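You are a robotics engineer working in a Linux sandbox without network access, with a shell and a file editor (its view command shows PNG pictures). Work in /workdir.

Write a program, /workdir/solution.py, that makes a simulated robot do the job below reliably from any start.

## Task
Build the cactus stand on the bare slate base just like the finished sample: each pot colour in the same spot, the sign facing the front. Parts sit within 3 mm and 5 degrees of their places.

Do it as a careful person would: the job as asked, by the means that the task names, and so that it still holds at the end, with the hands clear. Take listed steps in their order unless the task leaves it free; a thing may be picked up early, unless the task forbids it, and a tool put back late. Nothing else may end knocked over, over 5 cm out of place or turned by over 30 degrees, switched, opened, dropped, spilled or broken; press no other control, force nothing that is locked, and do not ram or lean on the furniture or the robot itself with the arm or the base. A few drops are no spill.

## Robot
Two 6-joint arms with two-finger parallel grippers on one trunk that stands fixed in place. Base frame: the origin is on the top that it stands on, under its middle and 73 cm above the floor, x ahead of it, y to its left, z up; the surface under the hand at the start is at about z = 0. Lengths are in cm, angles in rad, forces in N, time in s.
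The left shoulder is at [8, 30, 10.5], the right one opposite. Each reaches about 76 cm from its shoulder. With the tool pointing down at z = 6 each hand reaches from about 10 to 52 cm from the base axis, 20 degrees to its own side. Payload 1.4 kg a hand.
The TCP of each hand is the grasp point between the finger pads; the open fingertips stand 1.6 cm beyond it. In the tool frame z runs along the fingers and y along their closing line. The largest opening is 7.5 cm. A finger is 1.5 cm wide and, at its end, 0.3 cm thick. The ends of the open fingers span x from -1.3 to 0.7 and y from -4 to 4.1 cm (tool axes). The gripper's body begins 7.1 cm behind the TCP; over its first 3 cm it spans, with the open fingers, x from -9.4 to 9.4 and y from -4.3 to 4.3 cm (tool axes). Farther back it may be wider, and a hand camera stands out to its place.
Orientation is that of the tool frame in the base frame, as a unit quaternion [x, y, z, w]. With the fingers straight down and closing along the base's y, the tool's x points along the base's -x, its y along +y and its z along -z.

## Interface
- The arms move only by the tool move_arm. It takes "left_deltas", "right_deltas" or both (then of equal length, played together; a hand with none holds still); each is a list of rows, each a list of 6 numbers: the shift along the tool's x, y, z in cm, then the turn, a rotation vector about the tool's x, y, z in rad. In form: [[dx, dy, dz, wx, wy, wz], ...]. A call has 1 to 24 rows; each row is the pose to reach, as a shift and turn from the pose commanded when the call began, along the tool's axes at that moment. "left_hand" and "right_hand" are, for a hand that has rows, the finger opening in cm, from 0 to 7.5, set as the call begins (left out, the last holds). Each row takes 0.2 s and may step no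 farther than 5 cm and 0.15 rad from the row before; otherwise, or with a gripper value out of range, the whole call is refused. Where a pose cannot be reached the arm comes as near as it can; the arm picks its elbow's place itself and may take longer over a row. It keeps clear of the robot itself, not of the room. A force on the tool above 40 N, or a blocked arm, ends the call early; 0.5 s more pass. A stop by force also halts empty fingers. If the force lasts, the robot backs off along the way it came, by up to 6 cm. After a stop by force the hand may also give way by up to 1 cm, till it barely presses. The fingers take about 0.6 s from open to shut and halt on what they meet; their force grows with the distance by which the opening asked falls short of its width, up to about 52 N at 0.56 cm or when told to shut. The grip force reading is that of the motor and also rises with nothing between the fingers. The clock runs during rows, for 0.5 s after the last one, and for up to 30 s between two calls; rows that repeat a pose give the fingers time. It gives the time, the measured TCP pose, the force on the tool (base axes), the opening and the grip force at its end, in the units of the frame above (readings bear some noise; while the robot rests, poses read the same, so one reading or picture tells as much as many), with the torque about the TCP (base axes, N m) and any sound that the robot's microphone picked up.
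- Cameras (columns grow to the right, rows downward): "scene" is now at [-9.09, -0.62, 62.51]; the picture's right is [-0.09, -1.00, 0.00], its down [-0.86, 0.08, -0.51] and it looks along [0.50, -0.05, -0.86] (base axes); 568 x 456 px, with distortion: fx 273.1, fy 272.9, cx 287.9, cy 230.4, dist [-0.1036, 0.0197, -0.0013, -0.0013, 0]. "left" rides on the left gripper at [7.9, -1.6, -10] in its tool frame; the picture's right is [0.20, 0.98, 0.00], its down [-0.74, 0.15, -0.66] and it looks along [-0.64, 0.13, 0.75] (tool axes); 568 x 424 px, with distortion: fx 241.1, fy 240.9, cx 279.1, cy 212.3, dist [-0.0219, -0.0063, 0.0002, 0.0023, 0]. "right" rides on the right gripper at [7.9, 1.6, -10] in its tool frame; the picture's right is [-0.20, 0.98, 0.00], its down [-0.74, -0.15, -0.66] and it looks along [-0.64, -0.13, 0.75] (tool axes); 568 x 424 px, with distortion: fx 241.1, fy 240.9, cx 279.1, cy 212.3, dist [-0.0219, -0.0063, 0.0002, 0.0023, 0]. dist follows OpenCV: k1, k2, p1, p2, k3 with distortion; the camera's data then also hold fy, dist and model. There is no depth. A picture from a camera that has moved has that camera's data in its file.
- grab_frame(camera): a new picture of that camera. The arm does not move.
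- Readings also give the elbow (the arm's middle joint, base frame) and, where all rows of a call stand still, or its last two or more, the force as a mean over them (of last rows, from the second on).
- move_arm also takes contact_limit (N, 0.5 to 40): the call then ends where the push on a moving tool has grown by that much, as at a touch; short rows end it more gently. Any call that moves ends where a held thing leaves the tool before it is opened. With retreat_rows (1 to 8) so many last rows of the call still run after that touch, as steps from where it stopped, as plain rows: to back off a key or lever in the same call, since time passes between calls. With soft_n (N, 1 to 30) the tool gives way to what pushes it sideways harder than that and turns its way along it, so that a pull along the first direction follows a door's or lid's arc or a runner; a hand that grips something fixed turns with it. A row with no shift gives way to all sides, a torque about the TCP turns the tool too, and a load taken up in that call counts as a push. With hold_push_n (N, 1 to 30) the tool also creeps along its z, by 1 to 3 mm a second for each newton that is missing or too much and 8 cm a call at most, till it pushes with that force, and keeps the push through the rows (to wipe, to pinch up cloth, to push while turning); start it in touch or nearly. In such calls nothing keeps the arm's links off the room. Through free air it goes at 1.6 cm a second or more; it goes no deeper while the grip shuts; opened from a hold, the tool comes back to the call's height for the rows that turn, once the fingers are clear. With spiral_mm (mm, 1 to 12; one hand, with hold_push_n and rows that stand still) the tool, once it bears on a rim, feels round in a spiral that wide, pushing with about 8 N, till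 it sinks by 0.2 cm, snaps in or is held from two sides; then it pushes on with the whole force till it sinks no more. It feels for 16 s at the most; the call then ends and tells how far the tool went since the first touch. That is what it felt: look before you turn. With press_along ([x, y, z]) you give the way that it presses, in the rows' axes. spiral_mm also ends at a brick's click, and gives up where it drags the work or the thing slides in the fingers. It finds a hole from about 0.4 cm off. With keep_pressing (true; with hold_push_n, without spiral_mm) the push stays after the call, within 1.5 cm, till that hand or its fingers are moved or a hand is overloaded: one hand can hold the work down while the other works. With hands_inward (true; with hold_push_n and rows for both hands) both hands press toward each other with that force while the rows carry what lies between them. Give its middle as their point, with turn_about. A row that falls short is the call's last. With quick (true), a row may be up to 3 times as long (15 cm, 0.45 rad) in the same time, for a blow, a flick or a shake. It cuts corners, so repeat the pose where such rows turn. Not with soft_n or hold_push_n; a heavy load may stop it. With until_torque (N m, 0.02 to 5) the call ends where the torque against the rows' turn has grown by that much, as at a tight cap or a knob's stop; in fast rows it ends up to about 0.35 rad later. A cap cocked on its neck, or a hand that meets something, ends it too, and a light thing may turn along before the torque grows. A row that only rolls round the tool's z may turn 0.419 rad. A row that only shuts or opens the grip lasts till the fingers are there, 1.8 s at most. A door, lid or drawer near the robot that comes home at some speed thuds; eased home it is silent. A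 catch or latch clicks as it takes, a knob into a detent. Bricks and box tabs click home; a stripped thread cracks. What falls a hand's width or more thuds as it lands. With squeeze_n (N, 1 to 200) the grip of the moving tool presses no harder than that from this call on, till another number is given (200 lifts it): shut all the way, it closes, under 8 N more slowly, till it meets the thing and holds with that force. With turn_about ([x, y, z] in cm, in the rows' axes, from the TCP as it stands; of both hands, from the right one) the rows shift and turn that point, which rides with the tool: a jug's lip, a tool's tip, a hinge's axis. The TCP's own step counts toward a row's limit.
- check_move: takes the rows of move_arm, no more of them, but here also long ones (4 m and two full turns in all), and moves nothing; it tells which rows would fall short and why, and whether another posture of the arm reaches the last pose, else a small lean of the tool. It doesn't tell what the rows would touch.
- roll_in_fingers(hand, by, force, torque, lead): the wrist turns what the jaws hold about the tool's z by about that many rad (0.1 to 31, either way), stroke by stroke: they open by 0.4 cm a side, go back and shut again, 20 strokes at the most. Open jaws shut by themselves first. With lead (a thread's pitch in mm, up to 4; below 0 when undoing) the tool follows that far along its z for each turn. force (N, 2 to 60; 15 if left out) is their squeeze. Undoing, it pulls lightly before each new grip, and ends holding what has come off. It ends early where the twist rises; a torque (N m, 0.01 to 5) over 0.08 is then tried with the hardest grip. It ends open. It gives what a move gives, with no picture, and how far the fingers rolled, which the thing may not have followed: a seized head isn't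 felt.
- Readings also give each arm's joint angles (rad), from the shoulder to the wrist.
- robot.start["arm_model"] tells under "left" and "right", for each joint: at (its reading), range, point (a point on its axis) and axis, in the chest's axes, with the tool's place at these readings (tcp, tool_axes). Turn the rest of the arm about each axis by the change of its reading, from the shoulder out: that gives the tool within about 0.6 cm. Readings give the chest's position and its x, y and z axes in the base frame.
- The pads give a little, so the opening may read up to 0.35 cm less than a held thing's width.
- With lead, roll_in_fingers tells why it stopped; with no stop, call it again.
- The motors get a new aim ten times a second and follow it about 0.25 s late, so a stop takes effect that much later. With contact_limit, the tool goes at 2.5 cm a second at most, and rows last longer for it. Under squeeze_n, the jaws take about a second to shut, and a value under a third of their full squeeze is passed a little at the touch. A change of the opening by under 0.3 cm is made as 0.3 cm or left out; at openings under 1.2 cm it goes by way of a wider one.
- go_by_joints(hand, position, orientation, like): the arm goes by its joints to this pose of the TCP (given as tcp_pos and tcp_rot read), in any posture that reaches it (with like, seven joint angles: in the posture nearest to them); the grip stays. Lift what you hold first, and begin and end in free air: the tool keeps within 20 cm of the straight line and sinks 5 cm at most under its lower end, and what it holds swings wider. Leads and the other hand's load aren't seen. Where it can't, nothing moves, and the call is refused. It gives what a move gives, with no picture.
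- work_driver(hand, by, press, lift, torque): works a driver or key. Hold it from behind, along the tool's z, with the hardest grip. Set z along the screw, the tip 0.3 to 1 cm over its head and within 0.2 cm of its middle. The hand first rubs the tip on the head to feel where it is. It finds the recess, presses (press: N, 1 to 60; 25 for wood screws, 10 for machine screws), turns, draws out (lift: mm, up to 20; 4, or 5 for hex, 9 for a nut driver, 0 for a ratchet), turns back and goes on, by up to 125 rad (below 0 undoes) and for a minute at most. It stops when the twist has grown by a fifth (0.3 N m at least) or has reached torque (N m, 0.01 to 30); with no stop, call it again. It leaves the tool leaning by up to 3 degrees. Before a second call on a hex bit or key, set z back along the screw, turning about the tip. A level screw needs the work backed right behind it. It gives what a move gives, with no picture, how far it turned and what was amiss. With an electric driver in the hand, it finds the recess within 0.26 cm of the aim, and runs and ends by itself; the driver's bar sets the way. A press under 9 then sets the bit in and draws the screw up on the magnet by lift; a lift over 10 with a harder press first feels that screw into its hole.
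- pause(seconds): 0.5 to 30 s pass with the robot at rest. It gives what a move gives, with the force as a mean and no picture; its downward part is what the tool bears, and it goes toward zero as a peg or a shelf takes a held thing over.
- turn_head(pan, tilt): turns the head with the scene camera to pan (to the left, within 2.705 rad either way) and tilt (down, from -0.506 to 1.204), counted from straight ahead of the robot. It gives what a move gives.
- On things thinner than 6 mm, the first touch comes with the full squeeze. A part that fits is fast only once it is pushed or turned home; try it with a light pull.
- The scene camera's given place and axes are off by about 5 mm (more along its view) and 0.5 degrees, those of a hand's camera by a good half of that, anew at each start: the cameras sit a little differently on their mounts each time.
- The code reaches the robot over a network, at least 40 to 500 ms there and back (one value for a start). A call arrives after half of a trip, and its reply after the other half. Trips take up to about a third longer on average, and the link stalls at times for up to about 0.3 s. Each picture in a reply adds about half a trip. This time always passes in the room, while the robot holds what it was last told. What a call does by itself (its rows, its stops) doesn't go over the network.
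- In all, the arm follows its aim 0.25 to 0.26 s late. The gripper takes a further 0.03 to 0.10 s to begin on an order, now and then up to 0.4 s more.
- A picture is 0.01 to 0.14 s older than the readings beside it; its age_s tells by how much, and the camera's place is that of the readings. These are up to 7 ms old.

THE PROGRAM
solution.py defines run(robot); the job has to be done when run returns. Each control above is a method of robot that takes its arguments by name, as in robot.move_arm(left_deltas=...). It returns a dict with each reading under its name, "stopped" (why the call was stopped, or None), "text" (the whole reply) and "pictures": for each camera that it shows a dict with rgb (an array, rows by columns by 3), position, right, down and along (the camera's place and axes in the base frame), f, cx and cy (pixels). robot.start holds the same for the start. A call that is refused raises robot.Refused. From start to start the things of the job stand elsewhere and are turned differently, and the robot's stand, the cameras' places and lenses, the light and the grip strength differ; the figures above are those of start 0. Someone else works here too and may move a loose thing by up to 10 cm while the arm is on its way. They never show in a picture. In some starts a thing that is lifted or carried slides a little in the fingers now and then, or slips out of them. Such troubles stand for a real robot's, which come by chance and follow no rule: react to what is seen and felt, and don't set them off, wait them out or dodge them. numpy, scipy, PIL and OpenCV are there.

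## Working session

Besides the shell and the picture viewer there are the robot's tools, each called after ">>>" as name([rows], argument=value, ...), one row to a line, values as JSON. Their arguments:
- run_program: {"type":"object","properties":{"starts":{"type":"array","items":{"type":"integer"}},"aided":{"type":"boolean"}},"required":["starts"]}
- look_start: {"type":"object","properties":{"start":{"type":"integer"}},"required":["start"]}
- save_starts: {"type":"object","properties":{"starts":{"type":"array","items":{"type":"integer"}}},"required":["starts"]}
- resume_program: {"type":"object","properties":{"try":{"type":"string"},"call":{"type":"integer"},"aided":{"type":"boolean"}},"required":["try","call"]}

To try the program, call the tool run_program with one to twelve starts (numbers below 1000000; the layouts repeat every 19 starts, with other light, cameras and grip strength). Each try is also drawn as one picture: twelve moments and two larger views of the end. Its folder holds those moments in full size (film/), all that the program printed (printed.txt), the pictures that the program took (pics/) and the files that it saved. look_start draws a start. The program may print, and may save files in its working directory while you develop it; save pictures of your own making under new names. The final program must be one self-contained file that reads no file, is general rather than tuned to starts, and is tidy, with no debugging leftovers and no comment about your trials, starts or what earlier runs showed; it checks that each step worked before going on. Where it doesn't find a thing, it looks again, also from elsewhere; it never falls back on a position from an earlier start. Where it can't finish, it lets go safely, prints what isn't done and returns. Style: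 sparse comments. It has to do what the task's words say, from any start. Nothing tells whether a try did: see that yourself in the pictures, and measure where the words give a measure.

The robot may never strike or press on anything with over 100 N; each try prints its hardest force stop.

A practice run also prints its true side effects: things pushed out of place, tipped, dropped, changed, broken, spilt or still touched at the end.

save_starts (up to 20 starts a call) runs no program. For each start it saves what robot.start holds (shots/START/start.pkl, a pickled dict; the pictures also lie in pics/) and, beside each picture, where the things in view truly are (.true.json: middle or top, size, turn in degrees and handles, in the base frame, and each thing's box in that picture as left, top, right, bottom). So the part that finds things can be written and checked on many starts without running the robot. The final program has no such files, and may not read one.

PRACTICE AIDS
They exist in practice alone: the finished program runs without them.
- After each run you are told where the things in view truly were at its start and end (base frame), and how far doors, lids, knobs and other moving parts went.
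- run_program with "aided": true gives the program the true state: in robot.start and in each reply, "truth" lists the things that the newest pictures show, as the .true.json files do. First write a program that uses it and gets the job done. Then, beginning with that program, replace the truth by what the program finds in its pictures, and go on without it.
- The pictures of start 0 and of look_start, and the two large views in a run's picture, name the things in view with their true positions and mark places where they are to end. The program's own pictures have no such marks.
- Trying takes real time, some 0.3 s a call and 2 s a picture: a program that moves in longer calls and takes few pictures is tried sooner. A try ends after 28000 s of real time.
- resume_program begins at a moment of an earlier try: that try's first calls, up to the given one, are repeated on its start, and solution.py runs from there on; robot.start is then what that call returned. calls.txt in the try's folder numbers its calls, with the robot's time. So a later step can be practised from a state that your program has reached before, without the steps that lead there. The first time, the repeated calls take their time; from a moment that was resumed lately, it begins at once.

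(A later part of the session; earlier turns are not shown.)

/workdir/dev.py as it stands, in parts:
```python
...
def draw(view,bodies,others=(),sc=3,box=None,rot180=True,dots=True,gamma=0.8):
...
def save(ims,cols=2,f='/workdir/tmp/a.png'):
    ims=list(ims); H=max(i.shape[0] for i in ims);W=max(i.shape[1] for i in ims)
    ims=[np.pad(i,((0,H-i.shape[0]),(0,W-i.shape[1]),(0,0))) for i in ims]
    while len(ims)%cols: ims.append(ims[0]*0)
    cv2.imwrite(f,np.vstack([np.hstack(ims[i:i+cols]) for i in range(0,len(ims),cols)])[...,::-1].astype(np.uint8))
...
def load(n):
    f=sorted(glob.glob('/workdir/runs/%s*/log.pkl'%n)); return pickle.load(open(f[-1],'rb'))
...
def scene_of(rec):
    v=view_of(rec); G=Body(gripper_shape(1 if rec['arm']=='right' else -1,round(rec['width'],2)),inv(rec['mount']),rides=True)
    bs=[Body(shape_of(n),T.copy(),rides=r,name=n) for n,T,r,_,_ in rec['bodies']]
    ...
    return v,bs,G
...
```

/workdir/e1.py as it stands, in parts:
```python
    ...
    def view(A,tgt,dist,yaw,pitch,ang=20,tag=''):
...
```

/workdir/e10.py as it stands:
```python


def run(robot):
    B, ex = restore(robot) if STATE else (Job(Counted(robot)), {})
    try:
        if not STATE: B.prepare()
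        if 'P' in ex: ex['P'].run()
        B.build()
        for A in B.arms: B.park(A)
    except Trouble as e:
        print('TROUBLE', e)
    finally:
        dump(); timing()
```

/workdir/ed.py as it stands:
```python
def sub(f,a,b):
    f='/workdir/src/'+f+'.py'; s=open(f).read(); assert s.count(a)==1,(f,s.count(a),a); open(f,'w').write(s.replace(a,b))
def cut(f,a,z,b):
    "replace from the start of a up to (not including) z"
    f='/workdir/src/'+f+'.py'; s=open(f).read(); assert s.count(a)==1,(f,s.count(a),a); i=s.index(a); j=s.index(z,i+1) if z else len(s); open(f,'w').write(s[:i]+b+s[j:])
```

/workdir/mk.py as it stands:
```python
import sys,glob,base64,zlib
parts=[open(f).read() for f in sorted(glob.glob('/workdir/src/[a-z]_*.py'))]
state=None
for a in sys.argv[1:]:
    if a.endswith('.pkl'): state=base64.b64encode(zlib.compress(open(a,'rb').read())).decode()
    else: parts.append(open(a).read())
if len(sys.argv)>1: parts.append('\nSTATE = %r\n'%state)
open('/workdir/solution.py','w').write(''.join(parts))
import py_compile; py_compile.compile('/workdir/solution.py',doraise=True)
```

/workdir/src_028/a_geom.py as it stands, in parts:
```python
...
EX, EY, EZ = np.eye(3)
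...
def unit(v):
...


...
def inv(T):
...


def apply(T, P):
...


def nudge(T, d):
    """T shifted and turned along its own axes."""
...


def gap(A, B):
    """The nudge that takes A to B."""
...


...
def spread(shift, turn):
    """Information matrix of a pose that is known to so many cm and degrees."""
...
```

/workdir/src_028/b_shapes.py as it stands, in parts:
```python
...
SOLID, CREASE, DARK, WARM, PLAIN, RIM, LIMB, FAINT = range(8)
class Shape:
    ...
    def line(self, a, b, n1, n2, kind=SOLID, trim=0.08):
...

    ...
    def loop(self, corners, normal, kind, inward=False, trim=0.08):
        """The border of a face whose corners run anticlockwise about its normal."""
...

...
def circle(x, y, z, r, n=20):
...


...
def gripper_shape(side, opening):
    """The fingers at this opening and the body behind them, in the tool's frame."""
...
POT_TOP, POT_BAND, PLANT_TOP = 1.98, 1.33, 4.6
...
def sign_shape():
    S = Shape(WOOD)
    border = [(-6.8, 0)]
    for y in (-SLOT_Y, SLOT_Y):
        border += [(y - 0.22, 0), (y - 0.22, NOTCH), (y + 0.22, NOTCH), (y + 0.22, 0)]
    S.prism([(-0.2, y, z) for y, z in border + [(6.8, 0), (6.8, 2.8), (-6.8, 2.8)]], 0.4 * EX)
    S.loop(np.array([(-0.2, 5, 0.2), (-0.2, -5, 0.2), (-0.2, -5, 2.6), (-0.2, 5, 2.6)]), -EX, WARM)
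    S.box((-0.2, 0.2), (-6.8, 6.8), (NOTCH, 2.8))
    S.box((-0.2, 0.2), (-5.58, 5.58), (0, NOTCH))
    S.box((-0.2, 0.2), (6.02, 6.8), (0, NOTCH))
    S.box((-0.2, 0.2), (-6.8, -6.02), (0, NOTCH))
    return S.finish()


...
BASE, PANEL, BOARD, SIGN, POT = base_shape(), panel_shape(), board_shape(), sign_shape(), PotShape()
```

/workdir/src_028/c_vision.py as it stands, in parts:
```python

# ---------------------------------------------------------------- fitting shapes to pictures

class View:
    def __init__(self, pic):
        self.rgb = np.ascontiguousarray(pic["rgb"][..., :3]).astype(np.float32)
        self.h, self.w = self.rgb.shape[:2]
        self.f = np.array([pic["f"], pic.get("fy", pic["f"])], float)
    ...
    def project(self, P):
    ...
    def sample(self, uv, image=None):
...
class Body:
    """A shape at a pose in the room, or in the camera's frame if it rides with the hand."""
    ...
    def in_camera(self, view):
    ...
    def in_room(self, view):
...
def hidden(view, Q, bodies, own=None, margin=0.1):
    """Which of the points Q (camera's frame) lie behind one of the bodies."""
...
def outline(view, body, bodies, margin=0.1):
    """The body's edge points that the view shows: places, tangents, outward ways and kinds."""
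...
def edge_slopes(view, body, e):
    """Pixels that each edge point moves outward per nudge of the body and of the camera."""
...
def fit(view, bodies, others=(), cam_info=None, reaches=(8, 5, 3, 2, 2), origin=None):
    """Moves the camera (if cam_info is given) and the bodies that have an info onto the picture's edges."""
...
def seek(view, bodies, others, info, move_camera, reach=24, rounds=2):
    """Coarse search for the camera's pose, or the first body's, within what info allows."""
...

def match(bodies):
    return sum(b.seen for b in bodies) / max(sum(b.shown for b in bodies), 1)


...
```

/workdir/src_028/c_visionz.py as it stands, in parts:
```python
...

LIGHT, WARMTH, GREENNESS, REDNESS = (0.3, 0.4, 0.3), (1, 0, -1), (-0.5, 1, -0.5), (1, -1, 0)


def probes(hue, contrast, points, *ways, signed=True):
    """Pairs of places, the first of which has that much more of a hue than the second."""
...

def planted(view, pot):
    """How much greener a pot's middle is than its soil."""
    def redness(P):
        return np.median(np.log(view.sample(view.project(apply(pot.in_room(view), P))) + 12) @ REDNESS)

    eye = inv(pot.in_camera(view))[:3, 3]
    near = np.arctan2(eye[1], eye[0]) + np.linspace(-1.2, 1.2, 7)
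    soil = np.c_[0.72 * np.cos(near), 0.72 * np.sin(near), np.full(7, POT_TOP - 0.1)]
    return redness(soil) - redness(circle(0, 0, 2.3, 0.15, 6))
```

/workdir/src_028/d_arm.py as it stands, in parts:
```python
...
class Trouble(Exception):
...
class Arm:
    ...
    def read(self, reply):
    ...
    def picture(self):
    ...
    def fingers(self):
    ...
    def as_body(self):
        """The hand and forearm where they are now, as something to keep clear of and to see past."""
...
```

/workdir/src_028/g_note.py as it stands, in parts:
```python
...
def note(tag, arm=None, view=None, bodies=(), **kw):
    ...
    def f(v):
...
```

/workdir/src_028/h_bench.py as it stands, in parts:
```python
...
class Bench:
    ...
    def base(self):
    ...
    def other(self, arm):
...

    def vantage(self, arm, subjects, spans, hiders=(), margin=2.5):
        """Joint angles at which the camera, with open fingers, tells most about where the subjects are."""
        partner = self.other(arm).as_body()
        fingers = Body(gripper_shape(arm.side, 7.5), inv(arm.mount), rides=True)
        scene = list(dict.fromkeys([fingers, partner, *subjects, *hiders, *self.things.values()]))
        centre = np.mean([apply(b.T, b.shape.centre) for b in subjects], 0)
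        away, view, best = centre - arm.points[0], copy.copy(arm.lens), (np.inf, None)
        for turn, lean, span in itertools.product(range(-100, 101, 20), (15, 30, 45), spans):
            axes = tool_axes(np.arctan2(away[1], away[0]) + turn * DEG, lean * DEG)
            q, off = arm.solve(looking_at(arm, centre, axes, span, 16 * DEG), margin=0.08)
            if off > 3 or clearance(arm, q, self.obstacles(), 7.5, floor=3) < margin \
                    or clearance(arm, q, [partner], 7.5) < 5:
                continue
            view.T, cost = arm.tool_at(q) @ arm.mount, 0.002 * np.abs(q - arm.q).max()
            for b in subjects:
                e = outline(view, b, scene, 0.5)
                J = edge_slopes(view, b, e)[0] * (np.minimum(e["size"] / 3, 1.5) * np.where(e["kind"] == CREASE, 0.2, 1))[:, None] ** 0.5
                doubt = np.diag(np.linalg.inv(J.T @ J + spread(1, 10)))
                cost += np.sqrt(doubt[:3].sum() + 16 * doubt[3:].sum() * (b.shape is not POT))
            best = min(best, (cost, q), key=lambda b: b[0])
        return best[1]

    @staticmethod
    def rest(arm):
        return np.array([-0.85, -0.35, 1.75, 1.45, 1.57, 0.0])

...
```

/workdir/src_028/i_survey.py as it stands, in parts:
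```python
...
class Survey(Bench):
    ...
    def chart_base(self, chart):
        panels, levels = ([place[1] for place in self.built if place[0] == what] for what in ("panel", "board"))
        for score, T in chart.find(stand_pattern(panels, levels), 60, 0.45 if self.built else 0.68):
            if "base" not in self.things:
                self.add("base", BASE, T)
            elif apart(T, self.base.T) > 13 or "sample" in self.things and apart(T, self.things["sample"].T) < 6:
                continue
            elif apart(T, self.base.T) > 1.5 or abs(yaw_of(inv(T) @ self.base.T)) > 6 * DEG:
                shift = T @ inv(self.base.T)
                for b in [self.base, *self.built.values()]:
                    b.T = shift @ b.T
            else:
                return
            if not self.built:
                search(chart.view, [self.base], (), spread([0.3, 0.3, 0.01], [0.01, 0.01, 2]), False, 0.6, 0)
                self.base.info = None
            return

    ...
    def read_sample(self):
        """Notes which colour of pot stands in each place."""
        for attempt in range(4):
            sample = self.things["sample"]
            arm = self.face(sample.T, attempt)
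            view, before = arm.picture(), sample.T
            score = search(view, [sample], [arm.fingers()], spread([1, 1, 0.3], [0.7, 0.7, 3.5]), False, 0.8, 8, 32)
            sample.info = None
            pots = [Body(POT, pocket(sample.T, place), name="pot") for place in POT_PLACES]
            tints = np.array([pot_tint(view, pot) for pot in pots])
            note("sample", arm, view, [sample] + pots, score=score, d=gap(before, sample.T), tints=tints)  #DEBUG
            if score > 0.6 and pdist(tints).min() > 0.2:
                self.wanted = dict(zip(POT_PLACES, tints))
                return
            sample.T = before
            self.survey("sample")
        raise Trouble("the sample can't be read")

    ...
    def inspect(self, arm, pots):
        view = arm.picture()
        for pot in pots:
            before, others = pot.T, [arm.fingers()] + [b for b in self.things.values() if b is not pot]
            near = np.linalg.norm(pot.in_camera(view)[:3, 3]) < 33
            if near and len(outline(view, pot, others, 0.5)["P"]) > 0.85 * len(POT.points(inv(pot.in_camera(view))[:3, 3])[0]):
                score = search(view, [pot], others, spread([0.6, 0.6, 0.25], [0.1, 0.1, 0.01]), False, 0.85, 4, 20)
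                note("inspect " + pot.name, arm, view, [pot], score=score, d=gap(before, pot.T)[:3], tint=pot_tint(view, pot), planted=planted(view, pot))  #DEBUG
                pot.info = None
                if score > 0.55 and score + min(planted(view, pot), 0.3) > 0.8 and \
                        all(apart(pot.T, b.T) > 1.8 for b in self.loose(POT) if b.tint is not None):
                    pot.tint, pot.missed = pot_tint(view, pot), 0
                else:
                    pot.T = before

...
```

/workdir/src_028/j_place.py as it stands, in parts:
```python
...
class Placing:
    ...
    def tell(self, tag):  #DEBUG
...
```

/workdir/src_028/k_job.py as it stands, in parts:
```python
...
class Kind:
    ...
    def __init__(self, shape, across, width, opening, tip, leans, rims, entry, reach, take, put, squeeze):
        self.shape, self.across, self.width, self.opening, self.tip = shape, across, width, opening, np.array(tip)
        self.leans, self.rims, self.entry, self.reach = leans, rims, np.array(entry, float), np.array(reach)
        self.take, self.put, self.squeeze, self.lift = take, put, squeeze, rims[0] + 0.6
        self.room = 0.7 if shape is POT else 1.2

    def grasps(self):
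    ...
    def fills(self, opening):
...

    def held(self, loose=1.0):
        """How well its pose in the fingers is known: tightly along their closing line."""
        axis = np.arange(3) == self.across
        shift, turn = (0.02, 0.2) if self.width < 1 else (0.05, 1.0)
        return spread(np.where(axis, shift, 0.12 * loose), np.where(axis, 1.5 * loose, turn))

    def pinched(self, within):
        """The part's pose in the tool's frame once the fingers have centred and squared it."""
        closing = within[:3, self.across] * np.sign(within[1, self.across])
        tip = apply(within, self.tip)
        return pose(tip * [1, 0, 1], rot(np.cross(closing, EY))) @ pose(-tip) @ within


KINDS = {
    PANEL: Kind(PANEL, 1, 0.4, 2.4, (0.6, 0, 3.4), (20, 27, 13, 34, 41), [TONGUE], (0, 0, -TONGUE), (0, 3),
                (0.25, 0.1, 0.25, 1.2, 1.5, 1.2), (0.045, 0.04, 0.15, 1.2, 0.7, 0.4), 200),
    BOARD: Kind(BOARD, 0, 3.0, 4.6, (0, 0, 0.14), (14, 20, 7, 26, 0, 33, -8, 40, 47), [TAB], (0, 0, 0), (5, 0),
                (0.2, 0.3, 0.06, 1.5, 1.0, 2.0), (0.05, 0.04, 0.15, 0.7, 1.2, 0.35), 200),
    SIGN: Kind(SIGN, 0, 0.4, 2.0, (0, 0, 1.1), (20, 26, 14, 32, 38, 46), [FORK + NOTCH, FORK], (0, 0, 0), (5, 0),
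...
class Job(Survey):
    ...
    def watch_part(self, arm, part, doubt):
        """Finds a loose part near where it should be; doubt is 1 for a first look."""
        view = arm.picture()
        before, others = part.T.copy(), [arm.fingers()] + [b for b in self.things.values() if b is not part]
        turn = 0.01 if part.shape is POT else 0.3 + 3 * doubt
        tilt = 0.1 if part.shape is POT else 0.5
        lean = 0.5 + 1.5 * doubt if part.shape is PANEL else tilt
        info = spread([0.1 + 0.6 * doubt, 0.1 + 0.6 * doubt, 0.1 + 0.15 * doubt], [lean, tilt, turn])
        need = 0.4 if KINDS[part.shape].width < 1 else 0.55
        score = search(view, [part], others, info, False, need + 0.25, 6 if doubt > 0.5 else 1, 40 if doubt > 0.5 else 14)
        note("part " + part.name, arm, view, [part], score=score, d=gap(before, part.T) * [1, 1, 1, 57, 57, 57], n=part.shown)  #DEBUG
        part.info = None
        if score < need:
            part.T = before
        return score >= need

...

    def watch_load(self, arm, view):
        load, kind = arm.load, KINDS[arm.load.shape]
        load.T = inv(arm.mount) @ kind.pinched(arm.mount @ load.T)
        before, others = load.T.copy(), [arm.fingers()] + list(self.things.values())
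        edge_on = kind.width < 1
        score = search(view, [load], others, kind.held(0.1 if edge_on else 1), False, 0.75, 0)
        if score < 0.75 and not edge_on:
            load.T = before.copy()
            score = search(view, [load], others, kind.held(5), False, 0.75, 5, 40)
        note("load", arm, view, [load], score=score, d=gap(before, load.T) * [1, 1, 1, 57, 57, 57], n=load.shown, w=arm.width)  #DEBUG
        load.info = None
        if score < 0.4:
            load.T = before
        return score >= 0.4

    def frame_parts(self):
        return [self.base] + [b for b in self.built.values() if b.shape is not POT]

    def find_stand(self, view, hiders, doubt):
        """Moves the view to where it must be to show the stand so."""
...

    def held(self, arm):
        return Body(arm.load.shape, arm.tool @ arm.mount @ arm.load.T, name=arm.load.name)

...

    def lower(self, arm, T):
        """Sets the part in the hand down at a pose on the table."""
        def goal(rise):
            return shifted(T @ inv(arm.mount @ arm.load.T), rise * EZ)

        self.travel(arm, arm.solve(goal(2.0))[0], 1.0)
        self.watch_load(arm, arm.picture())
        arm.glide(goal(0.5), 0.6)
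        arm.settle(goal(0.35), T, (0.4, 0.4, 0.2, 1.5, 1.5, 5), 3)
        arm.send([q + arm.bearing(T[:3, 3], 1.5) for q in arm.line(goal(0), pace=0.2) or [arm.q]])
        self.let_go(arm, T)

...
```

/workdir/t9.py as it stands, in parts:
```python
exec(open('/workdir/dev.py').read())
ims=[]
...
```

View /workdir/tmp/a.png

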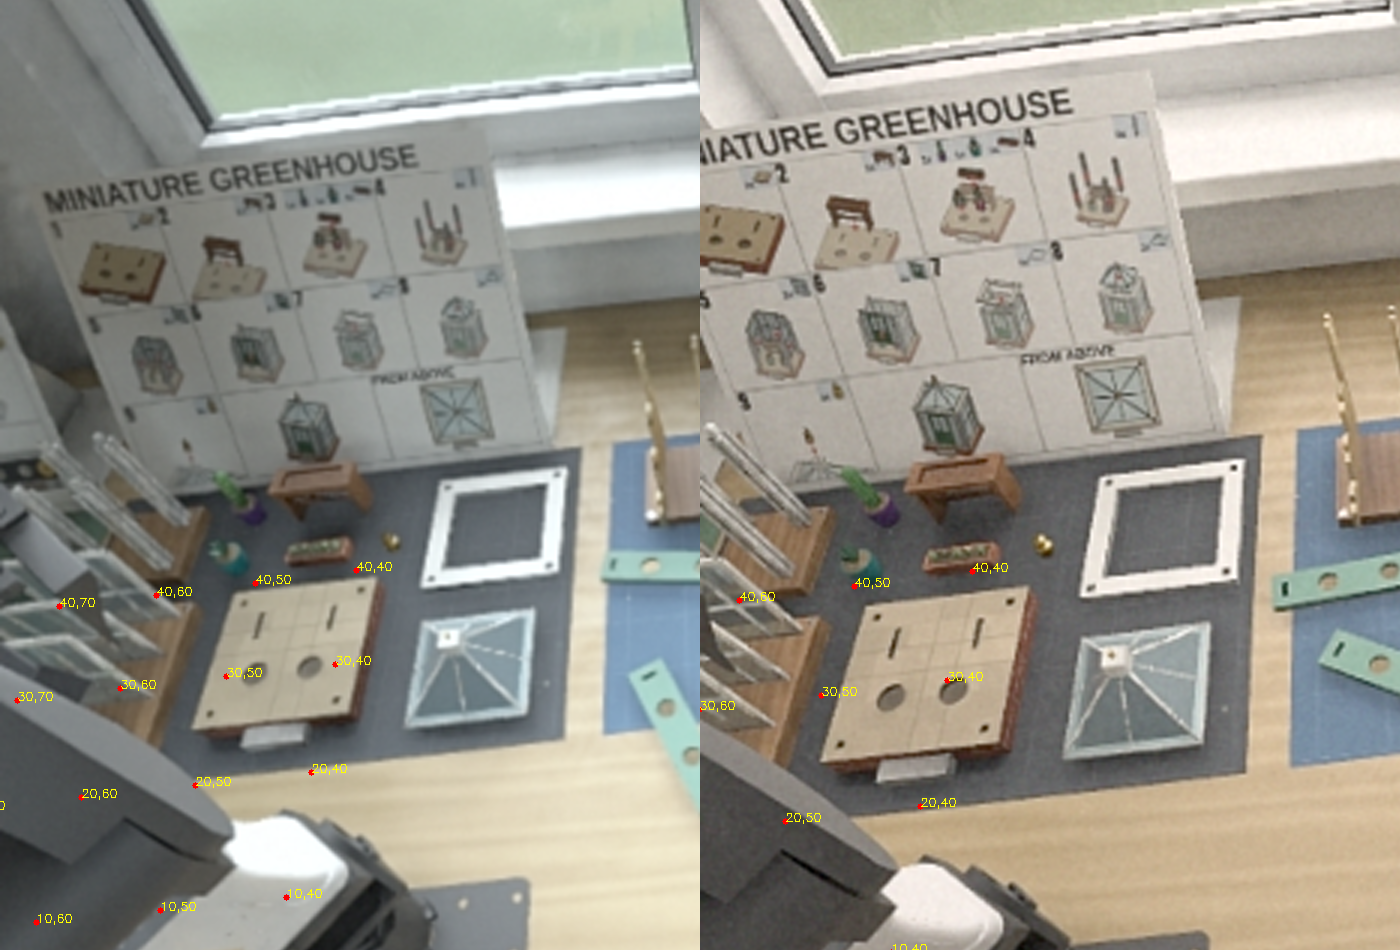

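```bash
cd /workdir && cat > e_a.py <<'E'
from ed import *
cut('c_vision','def match(bodies):',None,'''def planted(view, pot):
    """How much greener a pot's middle is than its soil."""
    def redness(P):
        return np.median(np.log(view.sample(view.project(apply(pot.in_room(view), P))) + 12) @ REDNESS)

    eye = inv(pot.in_camera(view))[:3, 3]
    near = np.arctan2(eye[1], eye[0]) + np.linspace(-1.2, 1.2, 7)
    soil = np.c_[0.72 * np.cos(near), 0.72 * np.sin(near), np.full(7, POT_TOP - 0.1)]
    return redness(soil) - redness(circle(0, 0, 2.3, 0.15, 6))


def match(view, bodies, others):
    """The share of the fitted bodies' edges that the picture shows; less for a pot with no plant in it."""
    first = bodies[0]
    score = sum(b.seen for b in bodies) / max(sum(b.shown for b in bodies), 30)
    if first.shape is POT and not hidden(view, apply(first.in_camera(view), [2.3 * EZ]), others)[0]:
        score -= 0.3 - np.clip(planted(view, first), 0, 0.3)
    return score


def search(view, bodies, others, info, move_camera, enough=0.8, tries=6, reach=24):
    """Fits the camera or the first body, from more and more starting points; gives the best match."""
    rng = np.random.default_rng(1)
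    holder = view if move_camera else bodies[0]
    start, found = holder.T.copy(), []
    if not move_camera:
        holder.info = info
    for k in range(tries + 1):
        holder.T = nudge(start, rng.multivariate_normal(np.zeros(6), np.linalg.inv(info)) * (k > 1))
        if k:
            seek(view, bodies, others, info, move_camera, reach, 2 + (reach > 30))
        fit(view, bodies, others, info if move_camera else None, origin=start)
        score, moved = match(view, bodies, others), gap(start, holder.T)
        found.append((score - 0.005 * moved @ info @ moved, score, holder.T))
        if found[-1][0] >= enough:
            break
    _, score, holder.T = max(found, key=lambda f: f[0])
    if holder.T is not found[-1][2]:
        fit(view, bodies, others, info if move_camera else None, (2, 2), start)
    if not move_camera:
        holder.info = None
    return score
''')
sub('c_vision','''# ---------------------------------------------------------------- fitting shapes to pictures

''','''# ---------------------------------------------------------------- fitting shapes to pictures

LIGHT, WARMTH, GREENNESS, REDNESS = (0.3, 0.4, 0.3), (1, 0, -1), (-0.5, 1, -0.5), (1, -1, 0)


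''')
sub('c_visionz','''LIGHT, WARMTH, GREENNESS, REDNESS = (0.3, 0.4, 0.3), (1, 0, -1), (-0.5, 1, -0.5), (1, -1, 0)


''','')
cut('c_visionz','''

def planted(view, pot):''',None,'')
sub('i_survey','''                self.base.info = None
''','')
sub('i_survey','''            sample.info = None
''','')
sub('i_survey','''                pot.info = None
                if score > 0.55 and score + min(planted(view, pot), 0.3) > 0.8 and \\
                        all(''','''                if score > 0.5 and all(''')
sub('k_job','''        part.info = None
        if score < need:''','''        if score < need:''')
sub('b_shapes','''    S.loop(np.array([(-0.2, 5, 0.2), (-0.2, -5, 0.2), (-0.2, -5, 2.6), (-0.2, 5, 2.6)]), -EX, WARM)
''','''    for y in (5, -5):
        S.line((-0.2, y, 0.2), (-0.2, y, 2.6), -EX, y * EY, WARM)
''')
E
python e_a.py; cat t7.py | head -50; grep -n "aside" runs/028_start{95,97,106}/log.txt | cut -c1-170 | head -70
```

```text
exec(open('/workdir/p1.py').read().split("if __name__")[0])
B=world(0); A=B.right
for q in ([-.85,-.35,1.75,1.45,1.57,0],[-1.0,0.05,1.5,1.45,1.57,0],[-1.0,0.0,1.6,1.5,1.57,0],[-1.1,0.05,1.45,1.3,1.57,0],[-1.1,0.1,1.4,1.45,1.57,0]):
    T,_,J=A.chain(np.array(q)); b=arm_points(A,np.array(q),7.5,None); print(q,T[:3,3].round(1),T[:3,2].round(2),J[2].round(1),J[3].round(1),(b[:,2]-b[:,3]).min().round(1))
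import collections
v=collections.defaultdict(list)
for s in (95,97,106,108,109,98,103,99):
    L=load('028_start%d'%s)
    for i,r in enumerate(L):
        t=r['tag'].split()[0]
        if t in('part','load','placed') and r['bodies'][0][0].startswith('pot'):
            vw,bs,G=scene_of(r); p=planted(vw,bs[0]); v[t].append(p)
            if p<0.2: print(s,i,t,round(r['kw']['score'],2),round(p,2),end='; ')
for t in v: print('\n',t,np.percentile(v[t],[5,10,25,50,75]))
runs/028_start95/log.txt:43:37 aside r score=0.8 s2=0.85 d=[0.46,0.,-0.44,-0.,-0.15,0.] sd=[0.03,0.02,0.03] n=206.
runs/028_start95/log.txt:47:41 aside r score=0.81 s2=0.84 d=[-0.08,0.,-0.02,-0.01,-0.02,-0.02] sd=[0.02,0.02,0.03] n=208.
runs/028_start95/log.txt:52:46 aside r score=0.84 s2=0.91 d=[0.,0.,0.02,-0.01,-0.24,-0.01] sd=[0.02,0.02,0.03] n=209.
runs/028_start95/log.txt:57:51 aside r score=0.85 s2=0.91 d=[-0.,0.,0.03,-0.01,-0.09,-0.01] sd=[0.02,0.02,0.03] n=206.
runs/028_start95/log.txt:65:59 aside r score=0.79 s2=0.84 d=[-0.01,0.,0.08,-0.01,0.18,0.] sd=[0.03,0.02,0.03] n=194.
runs/028_start95/log.txt:80:74 aside l score=0.66 s2=0.78 d=[0.61,-0.,-0.21,0.,0.3,-0.01] sd=[0.03,0.02,0.03] n=251.
runs/028_start95/log.txt:84:78 aside l score=0.65 s2=0.81 d=[0.1,0.,0.1,-0.,-0.18,0.02] sd=[0.03,0.02,0.03] n=242.
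runs/028_start95/log.txt:89:83 aside l score=0.69 s2=0.76 d=[0.14,-0.,-0.12,-0.,-1.14,0.03] sd=[0.04,0.02,0.03] n=245.
runs/028_start95/log.txt:94:88 aside l score=0.66 s2=0.8 d=[0.,-0.,0.01,-0.01,-0.16,0.04] sd=[0.03,0.02,0.03] n=242.
runs/028_start95/log.txt:100:94 aside l score=0.68 s2=0.77 d=[-0.05,-0.,0.05,-0.01,0.48,0.04] sd=[0.03,0.02,0.03] n=232.
runs/028_start95/log.txt:419:413 aside l score=0.65 s2=0.78 d=[0.,0.14,-0.25,0.24,0.01,0.04] sd=[0.02,0.04,0.02] n=259.
runs/028_start95/log.txt:423:417 aside l score=0.71 s2=0.79 d=[-0.,0.08,-0.02,-0.07,0.01,-0.06] sd=[0.02,0.04,0.02] n=311.
runs/028_start95/log.txt:428:422 aside l score=0.72 s2=0.81 d=[-0.,0.02,0.03,-0.08,-0.,-0.08] sd=[0.02,0.04,0.02] n=314.
runs/028_start95/log.txt:433:427 aside l score=0.68 s2=0.8 d=[-0.,0.03,0.01,-0.3,-0.,-0.09] sd=[0.02,0.04,0.02] n=311.
runs/028_start95/log.txt:441:435 aside l score=0.68 s2=0.79 d=[-0.,-0.02,-0.04,0.24,0.,-0.04] sd=[0.02,0.04,0.02] n=298.
runs/028_start95/log.txt:448:442 aside l score=0.6 s2=0.77 d=[-0.,0.04,-0.05,0.55,-0.,-0.02] sd=[0.02,0.04,0.03] n=228.
runs/028_start97/log.txt:43:37 aside r score=0.75 s2=0.9 d=[-0.1,0.,-0.14,0.01,0.29,-0.] sd=[0.03,0.02,0.03] n=246.
runs/028_start97/log.txt:47:41 aside r score=0.68 s2=0.91 d=[-0.03,0.,0.12,0.,-0.57,0.] sd=[0.03,0.02,0.04] n=258.
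runs/028_start97/log.txt:52:46 aside r score=0.66 s2=0.91 d=[0.03,0.,0.06,0.,-0.19,-0.01] sd=[0.03,0.02,0.03] n=262.
runs/028_start97/log.txt:57:51 aside r score=0.72 s2=0.9 d=[-0.03,0.,-0.02,0.,-0.2,-0.01] sd=[0.03,0.02,0.03] n=255.
runs/028_start97/log.txt:63:57 aside r score=0.69 s2=0.85 d=[-0.03,0.,-0.13,-0.,0.22,-0.01] sd=[0.03,0.02,0.04] n=241.
runs/028_start97/log.txt:78:72 aside l score=0.68 s2=0.8 d=[0.02,-0.,-0.11,-0.01,-0.89,0.02] sd=[0.03,0.02,0.03] n=196.
runs/028_start97/log.txt:82:76 aside l score=0.73 s2=0.78 d=[0.01,0.,0.09,-0.01,0.05,-0.02] sd=[0.03,0.02,0.03] n=212.
runs/028_start97/log.txt:87:81 aside l score=0.67 s2=0.78 d=[-0.01,0.,0.03,-0.01,0.24,0.] sd=[0.02,0.02,0.03] n=206.
runs/028_start97/log.txt:92:86 aside l score=0.65 s2=0.79 d=[-0.,0.,-0.01,-0.,-0.08,0.01] sd=[0.02,0.02,0.03] n=205.
runs/028_start97/log.txt:99:93 aside l score=0.7 s2=0.74 d=[0.01,-0.,-0.04,-0.01,-0.,-0.01] sd=[0.03,0.02,0.03] n=197.
runs/028_start97/log.txt:418:412 aside l score=0.52 s2=0.78 d=[-0.,-0.71,0.25,-1.03,-0.01,0.02] sd=[0.02,0.04,0.02] n=223.
runs/028_start97/log.txt:422:416 aside l score=0.55 s2=0.79 d=[-0.,-0.67,0.19,-0.6,-0.01,0.01] sd=[0.02,0.05,0.02] n=221.
runs/028_start97/log.txt:427:421 aside l score=0.6 s2=0.79 d=[-0.,-0.72,0.19,-1.08,-0.01,0.02] sd=[0.02,0.05,0.02] n=221.
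runs/028_start97/log.txt:432:426 aside l score=0.61 s2=0.77 d=[-0.,0.01,0.01,-0.13,-0.01,-0.02] sd=[0.02,0.05,0.02] n=218.
runs/028_start97/log.txt:439:433 aside l score=0.61 s2=0.77 d=[-0.,0.06,-0.03,-0.01,-0.,-0.01] sd=[0.02,0.06,0.02] n=209.
runs/028_start97/log.txt:444:438 aside l score=0.63 s2=0.78 d=[-0.,-0.16,0.25,-1.67,-0.,-0.01] sd=[0.02,0.06,0.03] n=208.
runs/028_start97/log.txt:449:443 aside l score=0.6 s2=0.78 d=[-0.,0.07,-0.25,1.35,0.,-0.02] sd=[0.02,0.06,0.02] n=196.
runs/028_start97/log.txt:457:451 aside l score=0.56 s2=0.77 d=[-0.,-0.05,0.12,0.48,-0.,-0.02] sd=[0.02,0.11,0.02] n=164.
runs/028_start106/log.txt:44:38 aside r score=0.78 s2=1. d=[0.51,0.,-0.79,-0.03,3.03,-0.01] sd=[0.02,0.02,0.02] n=295.
runs/028_start106/log.txt:48:42 aside r score=0.76 s2=0.91 d=[0.15,-0.01,0.03,0.07,-0.24,-0.04] sd=[0.02,0.02,0.02] n=295.
runs/028_start106/log.txt:53:47 aside r score=0.79 s2=0.99 d=[-0.13,-0.,0.08,0.04,0.24,-0.03] sd=[0.02,0.02,0.02] n=288.
runs/028_start106/log.txt:58:52 aside r score=0.79 s2=0.99 d=[0.01,-0.,-0.01,0.03,0.02,-0.05] sd=[0.02,0.02,0.02] n=290.
runs/028_start106/log.txt:66:60 aside r score=0.77 s2=0.9 d=[0.03,-0.01,-0.04,0.03,-0.12,-0.07] sd=[0.02,0.02,0.02] n=258.
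runs/028_start106/log.txt:81:75 aside l score=0.84 s2=0.95 d=[0.78,0.,-0.1,0.04,2.14,0.04] sd=[0.02,0.02,0.02] n=257.
runs/028_start106/log.txt:85:79 aside l score=0.78 s2=0.93 d=[0.04,-0.,0.09,0.01,0.34,0.03] sd=[0.02,0.02,0.02] n=262.
runs/028_start106/log.txt:90:84 aside l score=0.71 s2=0.92 d=[-0.01,0.,-0.03,-0.05,0.27,0.03] sd=[0.02,0.02,0.02] n=274.
runs/028_start106/log.txt:95:89 aside l score=0.79 s2=0.9 d=[-0.01,0.,0.04,0.01,0.04,0.05] sd=[0.02,0.02,0.02] n=267.
runs/028_start106/log.txt:102:96 aside l score=0.75 s2=0.9 d=[0.03,0.,-0.05,-0.01,-0.06,0.04] sd=[0.02,0.02,0.03] n=251.
runs/028_start106/log.txt:394:388 aside l score=0.59 s2=0.84 d=[-0.,0.11,-0.03,0.64,-0.,-0.06] sd=[0.02,0.04,0.02] n=229.
runs/028_start106/log.txt:398:392 aside l score=0.54 s2=0.86 d=[-0.,0.16,0.04,0.65,0.,-0.04] sd=[0.02,0.04,0.02] n=201.
runs/028_start106/log.txt:405:399 aside l score=0.63 s2=0.85 d=[0.,0.13,-0.06,-0.27,-0.,-0.02] sd=[0.02,0.05,0.02] n=216.
runs/028_start106/log.txt:410:404 aside l score=0.65 s2=0.84 d=[0.,0.02,0.03,-0.15,0.,-0.04] sd=[0.02,0.05,0.02] n=242.
runs/028_start106/log.txt:415:409 aside l score=0.6 s2=0.83 d=[0.,0.04,-0.03,-0.12,-0.,-0.01] sd=[0.02,0.05,0.02] n=212.
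runs/028_start106/log.txt:423:417 aside l score=0.73 s2=0.82 d=[0.,0.03,-0.05,0.55,0.01,-0.] sd=[0.02,0.05,0.02] n=185.
```

```bash
cd /workdir && diff -r src_028 src | head -150; python mk.py x_dev.py e10.py && echo built
```

```text
diff -r src_028/b_shapes.py src/b_shapes.py
173c173,174
<     S.loop(np.array([(-0.2, 5, 0.2), (-0.2, -5, 0.2), (-0.2, -5, 2.6), (-0.2, 5, 2.6)]), -EX, WARM)
---
>     for y in (5, -5):
>         S.line((-0.2, y, 0.2), (-0.2, y, 2.6), -EX, y * EY, WARM)
diff -r src_028/c_vision.py src/c_vision.py
4a5,7
> LIGHT, WARMTH, GREENNESS, REDNESS = (0.3, 0.4, 0.3), (1, 0, -1), (-0.5, 1, -0.5), (1, -1, 0)
> 
> 
273,274c276,293
< def match(bodies):
<     return sum(b.seen for b in bodies) / max(sum(b.shown for b in bodies), 1)
---
> def planted(view, pot):
>     """How much greener a pot's middle is than its soil."""
>     def redness(P):
>         return np.median(np.log(view.sample(view.project(apply(pot.in_room(view), P))) + 12) @ REDNESS)
> 
>     eye = inv(pot.in_camera(view))[:3, 3]
>     near = np.arctan2(eye[1], eye[0]) + np.linspace(-1.2, 1.2, 7)
>     soil = np.c_[0.72 * np.cos(near), 0.72 * np.sin(near), np.full(7, POT_TOP - 0.1)]
>     return redness(soil) - redness(circle(0, 0, 2.3, 0.15, 6))
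> 
> 
> def match(view, bodies, others):
>     """The share of the fitted bodies' edges that the picture shows; less for a pot with no plant in it."""
>     first = bodies[0]
>     score = sum(b.seen for b in bodies) / max(sum(b.shown for b in bodies), 30)
>     if first.shape is POT and not hidden(view, apply(first.in_camera(view), [2.3 * EZ]), others)[0]:
>         score -= 0.3 - np.clip(planted(view, first), 0, 0.3)
>     return score
281c300
<     start, best = holder.T.copy(), (-1, None)
---
>     start, found = holder.T.copy(), []
289,294c308,317
<         best = max(best, (match(bodies) * min(1, sum(b.shown for b in bodies) / 30), holder.T), key=lambda b: b[0])
<         if best[0] >= enough:
<             return best[0]
<     holder.T = best[1]
<     fit(view, bodies, others, info if move_camera else None, (2, 2), start)
<     return best[0]
---
>         score, moved = match(view, bodies, others), gap(start, holder.T)
>         found.append((score - 0.005 * moved @ info @ moved, score, holder.T))
>         if found[-1][0] >= enough:
>             break
>     _, score, holder.T = max(found, key=lambda f: f[0])
>     if holder.T is not found[-1][2]:
>         fit(view, bodies, others, info if move_camera else None, (2, 2), start)
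>     if not move_camera:
>         holder.info = None
>     return score
diff -r src_028/c_visionz.py src/c_visionz.py
5,7d4
< LIGHT, WARMTH, GREENNESS, REDNESS = (0.3, 0.4, 0.3), (1, 0, -1), (-0.5, 1, -0.5), (1, -1, 0)
< 
< 
121,131d117
< 
< 
< def planted(view, pot):
<     """How much greener a pot's middle is than its soil."""
<     def redness(P):
<         return np.median(np.log(view.sample(view.project(apply(pot.in_room(view), P))) + 12) @ REDNESS)
< 
<     eye = inv(pot.in_camera(view))[:3, 3]
<     near = np.arctan2(eye[1], eye[0]) + np.linspace(-1.2, 1.2, 7)
<     soil = np.c_[0.72 * np.cos(near), 0.72 * np.sin(near), np.full(7, POT_TOP - 0.1)]
<     return redness(soil) - redness(circle(0, 0, 2.3, 0.15, 6))
diff -r src_028/i_survey.py src/i_survey.py
76d75
<                 self.base.info = None
158d156
<             sample.info = None
200,202c198
<                 pot.info = None
<                 if score > 0.55 and score + min(planted(view, pot), 0.3) > 0.8 and \
<                         all(apart(pot.T, b.T) > 1.8 for b in self.loose(POT) if b.tint is not None):
---
>                 if score > 0.5 and all(apart(pot.T, b.T) > 1.8 for b in self.loose(POT) if b.tint is not None):
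diff -r src_028/k_job.py src/k_job.py
149d148
<         part.info = None
built
```

```bash
cd /workdir && cat > t10.py <<'E'
exec(open('/workdir/dev.py').read())
ims=[]
for s in (95,97,106,108,109,99):
    L=load('028_start%d'%s); out=[]
    rs=[r for r in L if r['tag']=='aside' and r['bodies'][0][0]=='sign']
    for j,r in enumerate(rs[:6]):
        v,bs,G=scene_of(r); part=bs[0]; T0=part.T.copy()
        holder=[x for x in L[:L.index(r)] if x['tag']=='load'][-1] if False else None
        k=[i for i,x in enumerate(L) if x is r][0]; h=[x for x in L[:k] if x['tag']=='load'][-1]
        H=Body(gripper_shape(1 if h['arm']=='right' else -1,round(h['width'],2)),h['tool'])
        sc=search(v,[part],[G,H]+bs[1:],KINDS[SIGN].held(2),False,0.75,3)
        out.append('%.2f>%.2f %s'%(r['kw']['score'],sc,gap(T0,part.T)[1:3].round(2)))
        if j==0: ims.append(draw(v,[part],[G,H]+bs[1:],sc=4,box='auto'))
    print(s,*out)
save(ims,2)
E
python t10.py
```

```text
95 0.65>0.94 [ 0. -0.] 0.71>0.92 [-0.  0.] 0.72>0.94 [-0.01  0.  ] 0.68>0.91 [-0.01 -0.  ] 0.68>0.93 [-0. -0.] 0.60>0.78 [-0.    0.05]
97 0.52>0.76 [-0.01  0.  ] 0.55>0.76 [-0.01  0.  ] 0.60>0.83 [-0.01  0.  ] 0.61>0.88 [0. 0.] 0.61>0.86 [0. 0.] 0.63>0.80 [-0.01  0.01]
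106 0.59>0.91 [ 0. -0.] 0.54>0.80 [ 0.   -0.01] 0.63>0.92 [0. 0.] 0.65>0.91 [-0. -0.] 0.60>0.86 [0.   0.01] 0.73>0.86 [-0.03  0.06]
108 0.50>0.71 [ 0.03 -0.28] 0.73>0.79 [0.   0.01] 0.72>0.78 [-0. -0.] 0.61>0.82 [-0.04 -0.  ] 0.69>0.84 [0.   0.01] 0.74>0.94 [0. 0.]
109 0.61>0.74 [ 0.02 -0.  ] 0.49>0.66 [-0. -0.] 0.55>0.80 [ 0.   -0.02] 0.58>0.75 [ 0.04 -0.37] 0.63>0.82 [ 0.03 -0.42] 0.64>0.70 [-0.   -0.01]
99 0.46>0.64 [ 0.02 -0.01] 0.52>0.62 [0.01 0.  ] 0.54>0.69 [ 0.29 -0.02] 0.57>0.70 [ 0.03 -0.  ] 0.66>0.80 [0.03 0.01] 0.64>0.85 [0.01 0.  ]
```

View /workdir/tmp/a.png

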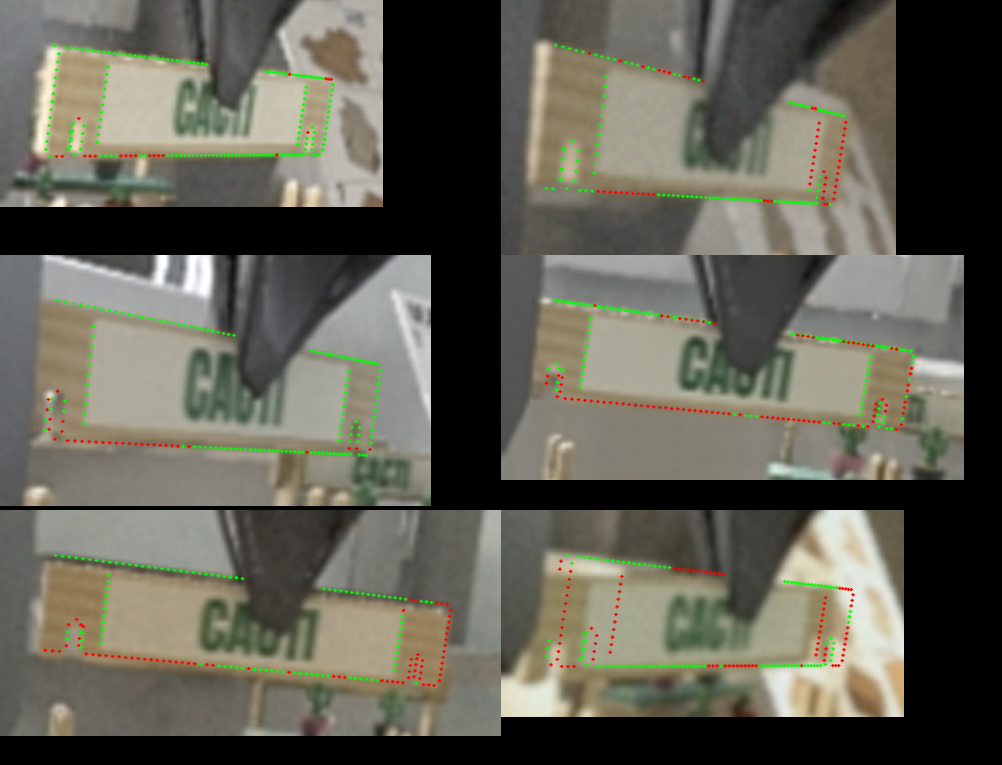

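```bash
cd /workdir && cat > e_b.py <<'E'
from ed import *
cut('k_job','    def held(self, loose=1.0):','    def pinched','''    def held(self, load, loose, depth):
        """How well a load's pose is known: tightly along the closing line, to depth along the line of sight."""
        axis, pinch = np.arange(3) == self.across, self.tip + 0.6 * EZ
        shift, turn = (0.02, 0.2) if self.edge_on else (0.05, 1.0)
        cov = np.linalg.inv(spread(np.where(axis, shift, 0.12 * loose), np.where(axis, 1.5 * loose, turn)))
        sight = unit((pinch - inv(load.T)[:3, 3]) * ~axis)
        cov[:3, :3] += (depth ** 2 - (0.12 * loose) ** 2) * np.outer(sight, sight)
        lever = np.eye(6)
        lever[:3, 3:] = np.cross(np.eye(3), pinch)
        return np.linalg.inv(lever @ cov @ lever.T)

''')
sub('k_job','''        self.room = 0.7 if shape is POT else 1.2
''','''        self.room, self.firm = (0.7, 4) if shape is POT else (1.2, 9)
        self.edge_on = width < 1
''')
sub('k_job','need = 0.4 if KINDS[part.shape].width < 1 else 0.55','need = 0.4 if KINDS[part.shape].edge_on else 0.5')
cut('k_job','    def watch_load(self, arm, view):','    def frame_parts','''    def watch_load(self, arm, view):
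        """Finds the part in the fingers, as far as the hand's own camera can tell."""
        load, kind = arm.load, KINDS[arm.load.shape]
        if not kind.fills(arm.width):
            raise Trouble(f"the {load.name} has slipped out")
        before = inv(arm.mount) @ kind.pinched(arm.mount @ load.T)
        others, best = [arm.fingers()] + list(self.things.values()), (0.4, before)
        for loose, tries, bar in ((0.1, 0, 0),) if kind.edge_on else ((1, 0, 0), (5, 5, 0.12)):
            if best[0] < 0.72:
                load.T = before.copy()
                info = kind.held(load, loose, 0.02 if load.shape is POT else 0.12 * loose)
                score = search(view, [load], others, info, False, 0.72, tries, 40)
                best = max(best, (score - bar, load.T), key=lambda b: b[0])
        load.T = best[1]
        note("load", arm, view, [load], score=best[0], loose=loose, d=gap(before, load.T) * [1, 1, 1, 57, 57, 57], n=load.shown, w=arm.width)  #DEBUG

''')
cut('k_job','    def held(self, arm):','    def lower(','''    def held(self, arm, doubt=0.0):
        """The part in the hand as a thing in the room; doubt is 1 until it has been seen from the side."""
        load, kind = arm.load, KINDS[arm.load.shape]
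        info = kind.held(load, 1 + 0.7 * doubt, 0.15 + 0.45 * doubt) if kind.edge_on else \\
            kind.held(load, 0.4, 0.12 + 0.25 * doubt)
        return Body(load.shape, arm.tool @ arm.mount @ load.T, info, name=load.name)

    def watch_aside(self, arm, doubt):
        """The other hand's camera tells how far the part is from this hand's camera."""
        helper, part = self.other(arm), self.held(arm, doubt)
        view, hiders = helper.picture(), [helper.fingers(), arm.as_body()]
        if not self.find_stand(view, hiders + [part], 1.0):
            note("aside fails", helper, view, [part] + self.frame_parts(), s2=self.score)  #DEBUG
            return False
        before = part.T.copy()  #DEBUG
        score = search(view, [part], hiders + list(self.things.values()), part.info, False, 0.85, 8 if doubt else 3)
        note("aside", helper, view, [part] + self.frame_parts(), score=score, s2=self.score, d=gap(before, part.T) * [1, 1, 1, 57, 57, 57], sd=np.sqrt(np.diag(part.cov))[:3], n=part.shown)  #DEBUG
        if score > 0.55:
            arm.load.T = inv(arm.tool @ arm.mount) @ part.T
        return score > 0.55

''')
cut('h_bench','''            for b in subjects:
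                e = outline''','            best = min(best, (cost, q)','''            for b in subjects:
                e = outline(view, b, scene, 0.5)
                J, weight = edge_slopes(view, b, e)[0], np.minimum(e["size"] / 3, 1.5) / (1 + 4 * (e["kind"] == CREASE))
                left = np.diag(np.linalg.inv(J.T @ (J * weight[:, None]) + (spread(1, 10) if b.info is None else b.info)))
                cost += np.sqrt(left[:3].sum() + 16 * left[3:].sum() * (b.shape is not POT))
                if b.info is not None:
                    cost += 0.15 * (1 - len(J) / max(len(outline(view, b, [b])["P"]), 1))
''')
sub('h_bench','def vantage(self, arm, subjects, spans, hiders=(), margin=2.5):','def vantage(self, arm, subjects, spans):')
sub('h_bench','*subjects, *hiders, ','*subjects, ')
sub('h_bench','floor=3) < margin \\','floor=3) < 2.5 \\')
sub('h_bench','return np.array([-0.85, -0.35, 1.75, 1.45, 1.57, 0.0])','return np.array([-0.8, 0.05, 1.35, 1.45, 1.57, 0.0])')
E
python e_b.py && cat > t11.py <<'E'
exec(open('/workdir/dev.py').read())
ims=[]
for s in (95,97,106,108,109,99,98,103):
    L=load('028_start%d'%s)
    for name in ('sign','panel'):
      out=[]
      idx=[i for i,r in enumerate(L) if r['tag']=='aside' and r['bodies'][0][0].startswith(name)]
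      firsts=[i for i in idx if L[i+1]['tag'].startswith('snapshot')]
      for k in firsts:
        r=L[k]; v,bs,G=scene_of(r); part=bs[0]; T0=part.T.copy()
        h=[x for x in L[:k] if x['tag']=='load'][-1]
        H=Body(gripper_shape(1 if h['arm']=='right' else -1,round(h['width'],2)),h['tool'])
        ld=Body(part.shape,h['load'][1]); part.T=h['tool']@h['mount']@ld.T; Tb=part.T.copy()
        sc=search(v,[part],[G,H]+bs[1:],KINDS[part.shape].held(ld,1.7,0.6),False,0.85,8)
        # later estimate
        h2=[x for x in L[k:] if x['tag']=='aligned'][1 if name=='sign' else 0]; h3=[x for x in L[:[i for i,x in enumerate(L) if x is h2][0]] if x['tag']=='load'][-1]
        late=gap(h['load'][1],h3['load'][1])
        print(s,name,'%.2f>%.2f'%(r['kw']['score'],sc),(gap(Tb,part.T)*[1,1,1,57,57,57]).round(2),'late',(late*[1,1,1,57,57,57]).round(2))
        if name=='sign': ims.append(draw(v,[part],[G,H]+bs[1:],sc=4,box='auto'))
save(ims,2)
E
python t11.py
```

```text
95 sign 0.65>0.95 [-0.    0.14 -0.25  0.22  0.01  0.05] late [ 0.01  0.26 -0.24 -0.05  0.12  0.36]
95 panel 0.80>0.80 [ 0.46  0.   -0.44  0.01 -0.19 -0.  ] late [ 0.39  0.04 -0.43 -0.31 -0.26 -0.15]
95 panel 0.66>0.67 [ 0.63 -0.   -0.21 -0.    0.3  -0.01] late [ 0.86  0.   -0.23  0.02 -0.92 -0.21]
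97 sign 0.52>0.77 [-0.   -0.72  0.25 -1.03  0.    0.01] late [-0.07 -0.8   0.42 -2.89 -0.24 -0.64]
97 panel 0.75>0.77 [-0.11  0.   -0.13  0.02  0.31 -0.  ] late [-0.09 -0.01  0.06  0.09 -0.26  0.08]
97 panel 0.68>0.68 [ 0.02 -0.   -0.11 -0.01 -0.88  0.02] late [ 0.02  0.    0.03  0.   -0.48  0.05]
106 sign 0.59>0.92 [-0.    0.11 -0.03  0.64  0.   -0.06] late [ 0.02  0.25 -0.07  0.44  0.05  0.18]
106 panel 0.78>0.77 [ 0.52  0.   -0.79 -0.01  2.98 -0.02] late [ 0.53  0.04 -0.68 -0.47  2.94 -0.32]
106 panel 0.84>0.82 [ 0.77  0.   -0.09  0.05  2.01  0.03] late [ 0.8  -0.04 -0.04  0.06  2.73  0.32]
108 sign 0.50>0.74 [-0.    0.06 -0.1   0.15 -0.   -0.05] late [ 0.01  0.1  -0.13  0.53  0.17  0.1 ]
108 panel 0.74>0.74 [ 0.16  0.    0.01  0.02 -0.26  0.  ] late [ 0.04  0.    0.09 -0.   -0.19 -0.04]
108 panel 0.65>0.65 [ 0.16  0.    0.12 -0.01 -1.12  0.02] late [ 0.03 -0.    0.2  -0.   -0.84 -0.  ]
109 sign 0.61>0.75 [ 0.    0.1   0.16 -0.21 -0.   -0.01] late [-0.01  0.08  0.22 -1.43  0.5   0.23]
109 sign 0.69>0.93 [ 0.    0.16  0.03 -0.66 -0.    0.  ] late [ 0.01 -0.   -0.13 -0.03  0.37 -0.11]
109 panel 0.80>0.81 [ 0.12 -0.   -0.22 -0.02 -0.09 -0.04] late [ 0.03  0.   -0.06  0.02 -0.15 -0.11]
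109 panel 0.69>0.72 [ 1.15 -0.01 -0.21 -0.04 -0.32  0.01] late [ 1.14 -0.04 -0.18 -0.06 -0.61 -0.03]
99 sign 0.46>0.90 [ 0.    1.21 -0.41 -0.01 -0.01 -0.05] late [ 0.03  1.2  -0.33  1.11  0.26  0.25]
99 sign 0.65>0.88 [ 0.    0.04 -0.12 -1.25 -0.    0.06] late [ 0.01 -0.11 -0.17 -1.7   0.04 -0.09]
99 panel 0.70>0.69 [ 0.08  0.   -0.06 -0.01 -0.28  0.01] late [-0.   -0.01  0.03  0.01 -0.43  0.05]
99 panel 0.82>0.82 [ 0.01 -0.    0.05 -0.01  0.08 -0.01] late [ 0.04  0.01  0.05 -0.05  0.18 -0.05]
98 panel 0.77>0.78 [ 0.11  0.   -0.05  0.01 -0.22 -0.01] late [ 0.13  0.    0.06 -0.04 -0.5  -0.11]
98 panel 0.90>0.90 [-0.05 -0.    0.06 -0.04  0.03 -0.05] late [-0.05 -0.01  0.06  0.05 -0.23  0.05]
103 sign 0.65>0.92 [-0.    0.07 -0.16  0.85 -0.   -0.01] late [ 0.01  0.09  0.11 -3.1   0.26  0.23]
103 panel 0.72>0.72 [-0.    0.   -0.12  0.02 -0.15 -0.04] late [-0.08 -0.01 -0.    0.06 -0.04 -0.02]
103 panel 0.78>0.79 [ 0.01 -0.    0.11 -0.02 -0.41 -0.02] late [-0.02 -0.   -0.02 -0.04 -0.09  0.04]
```

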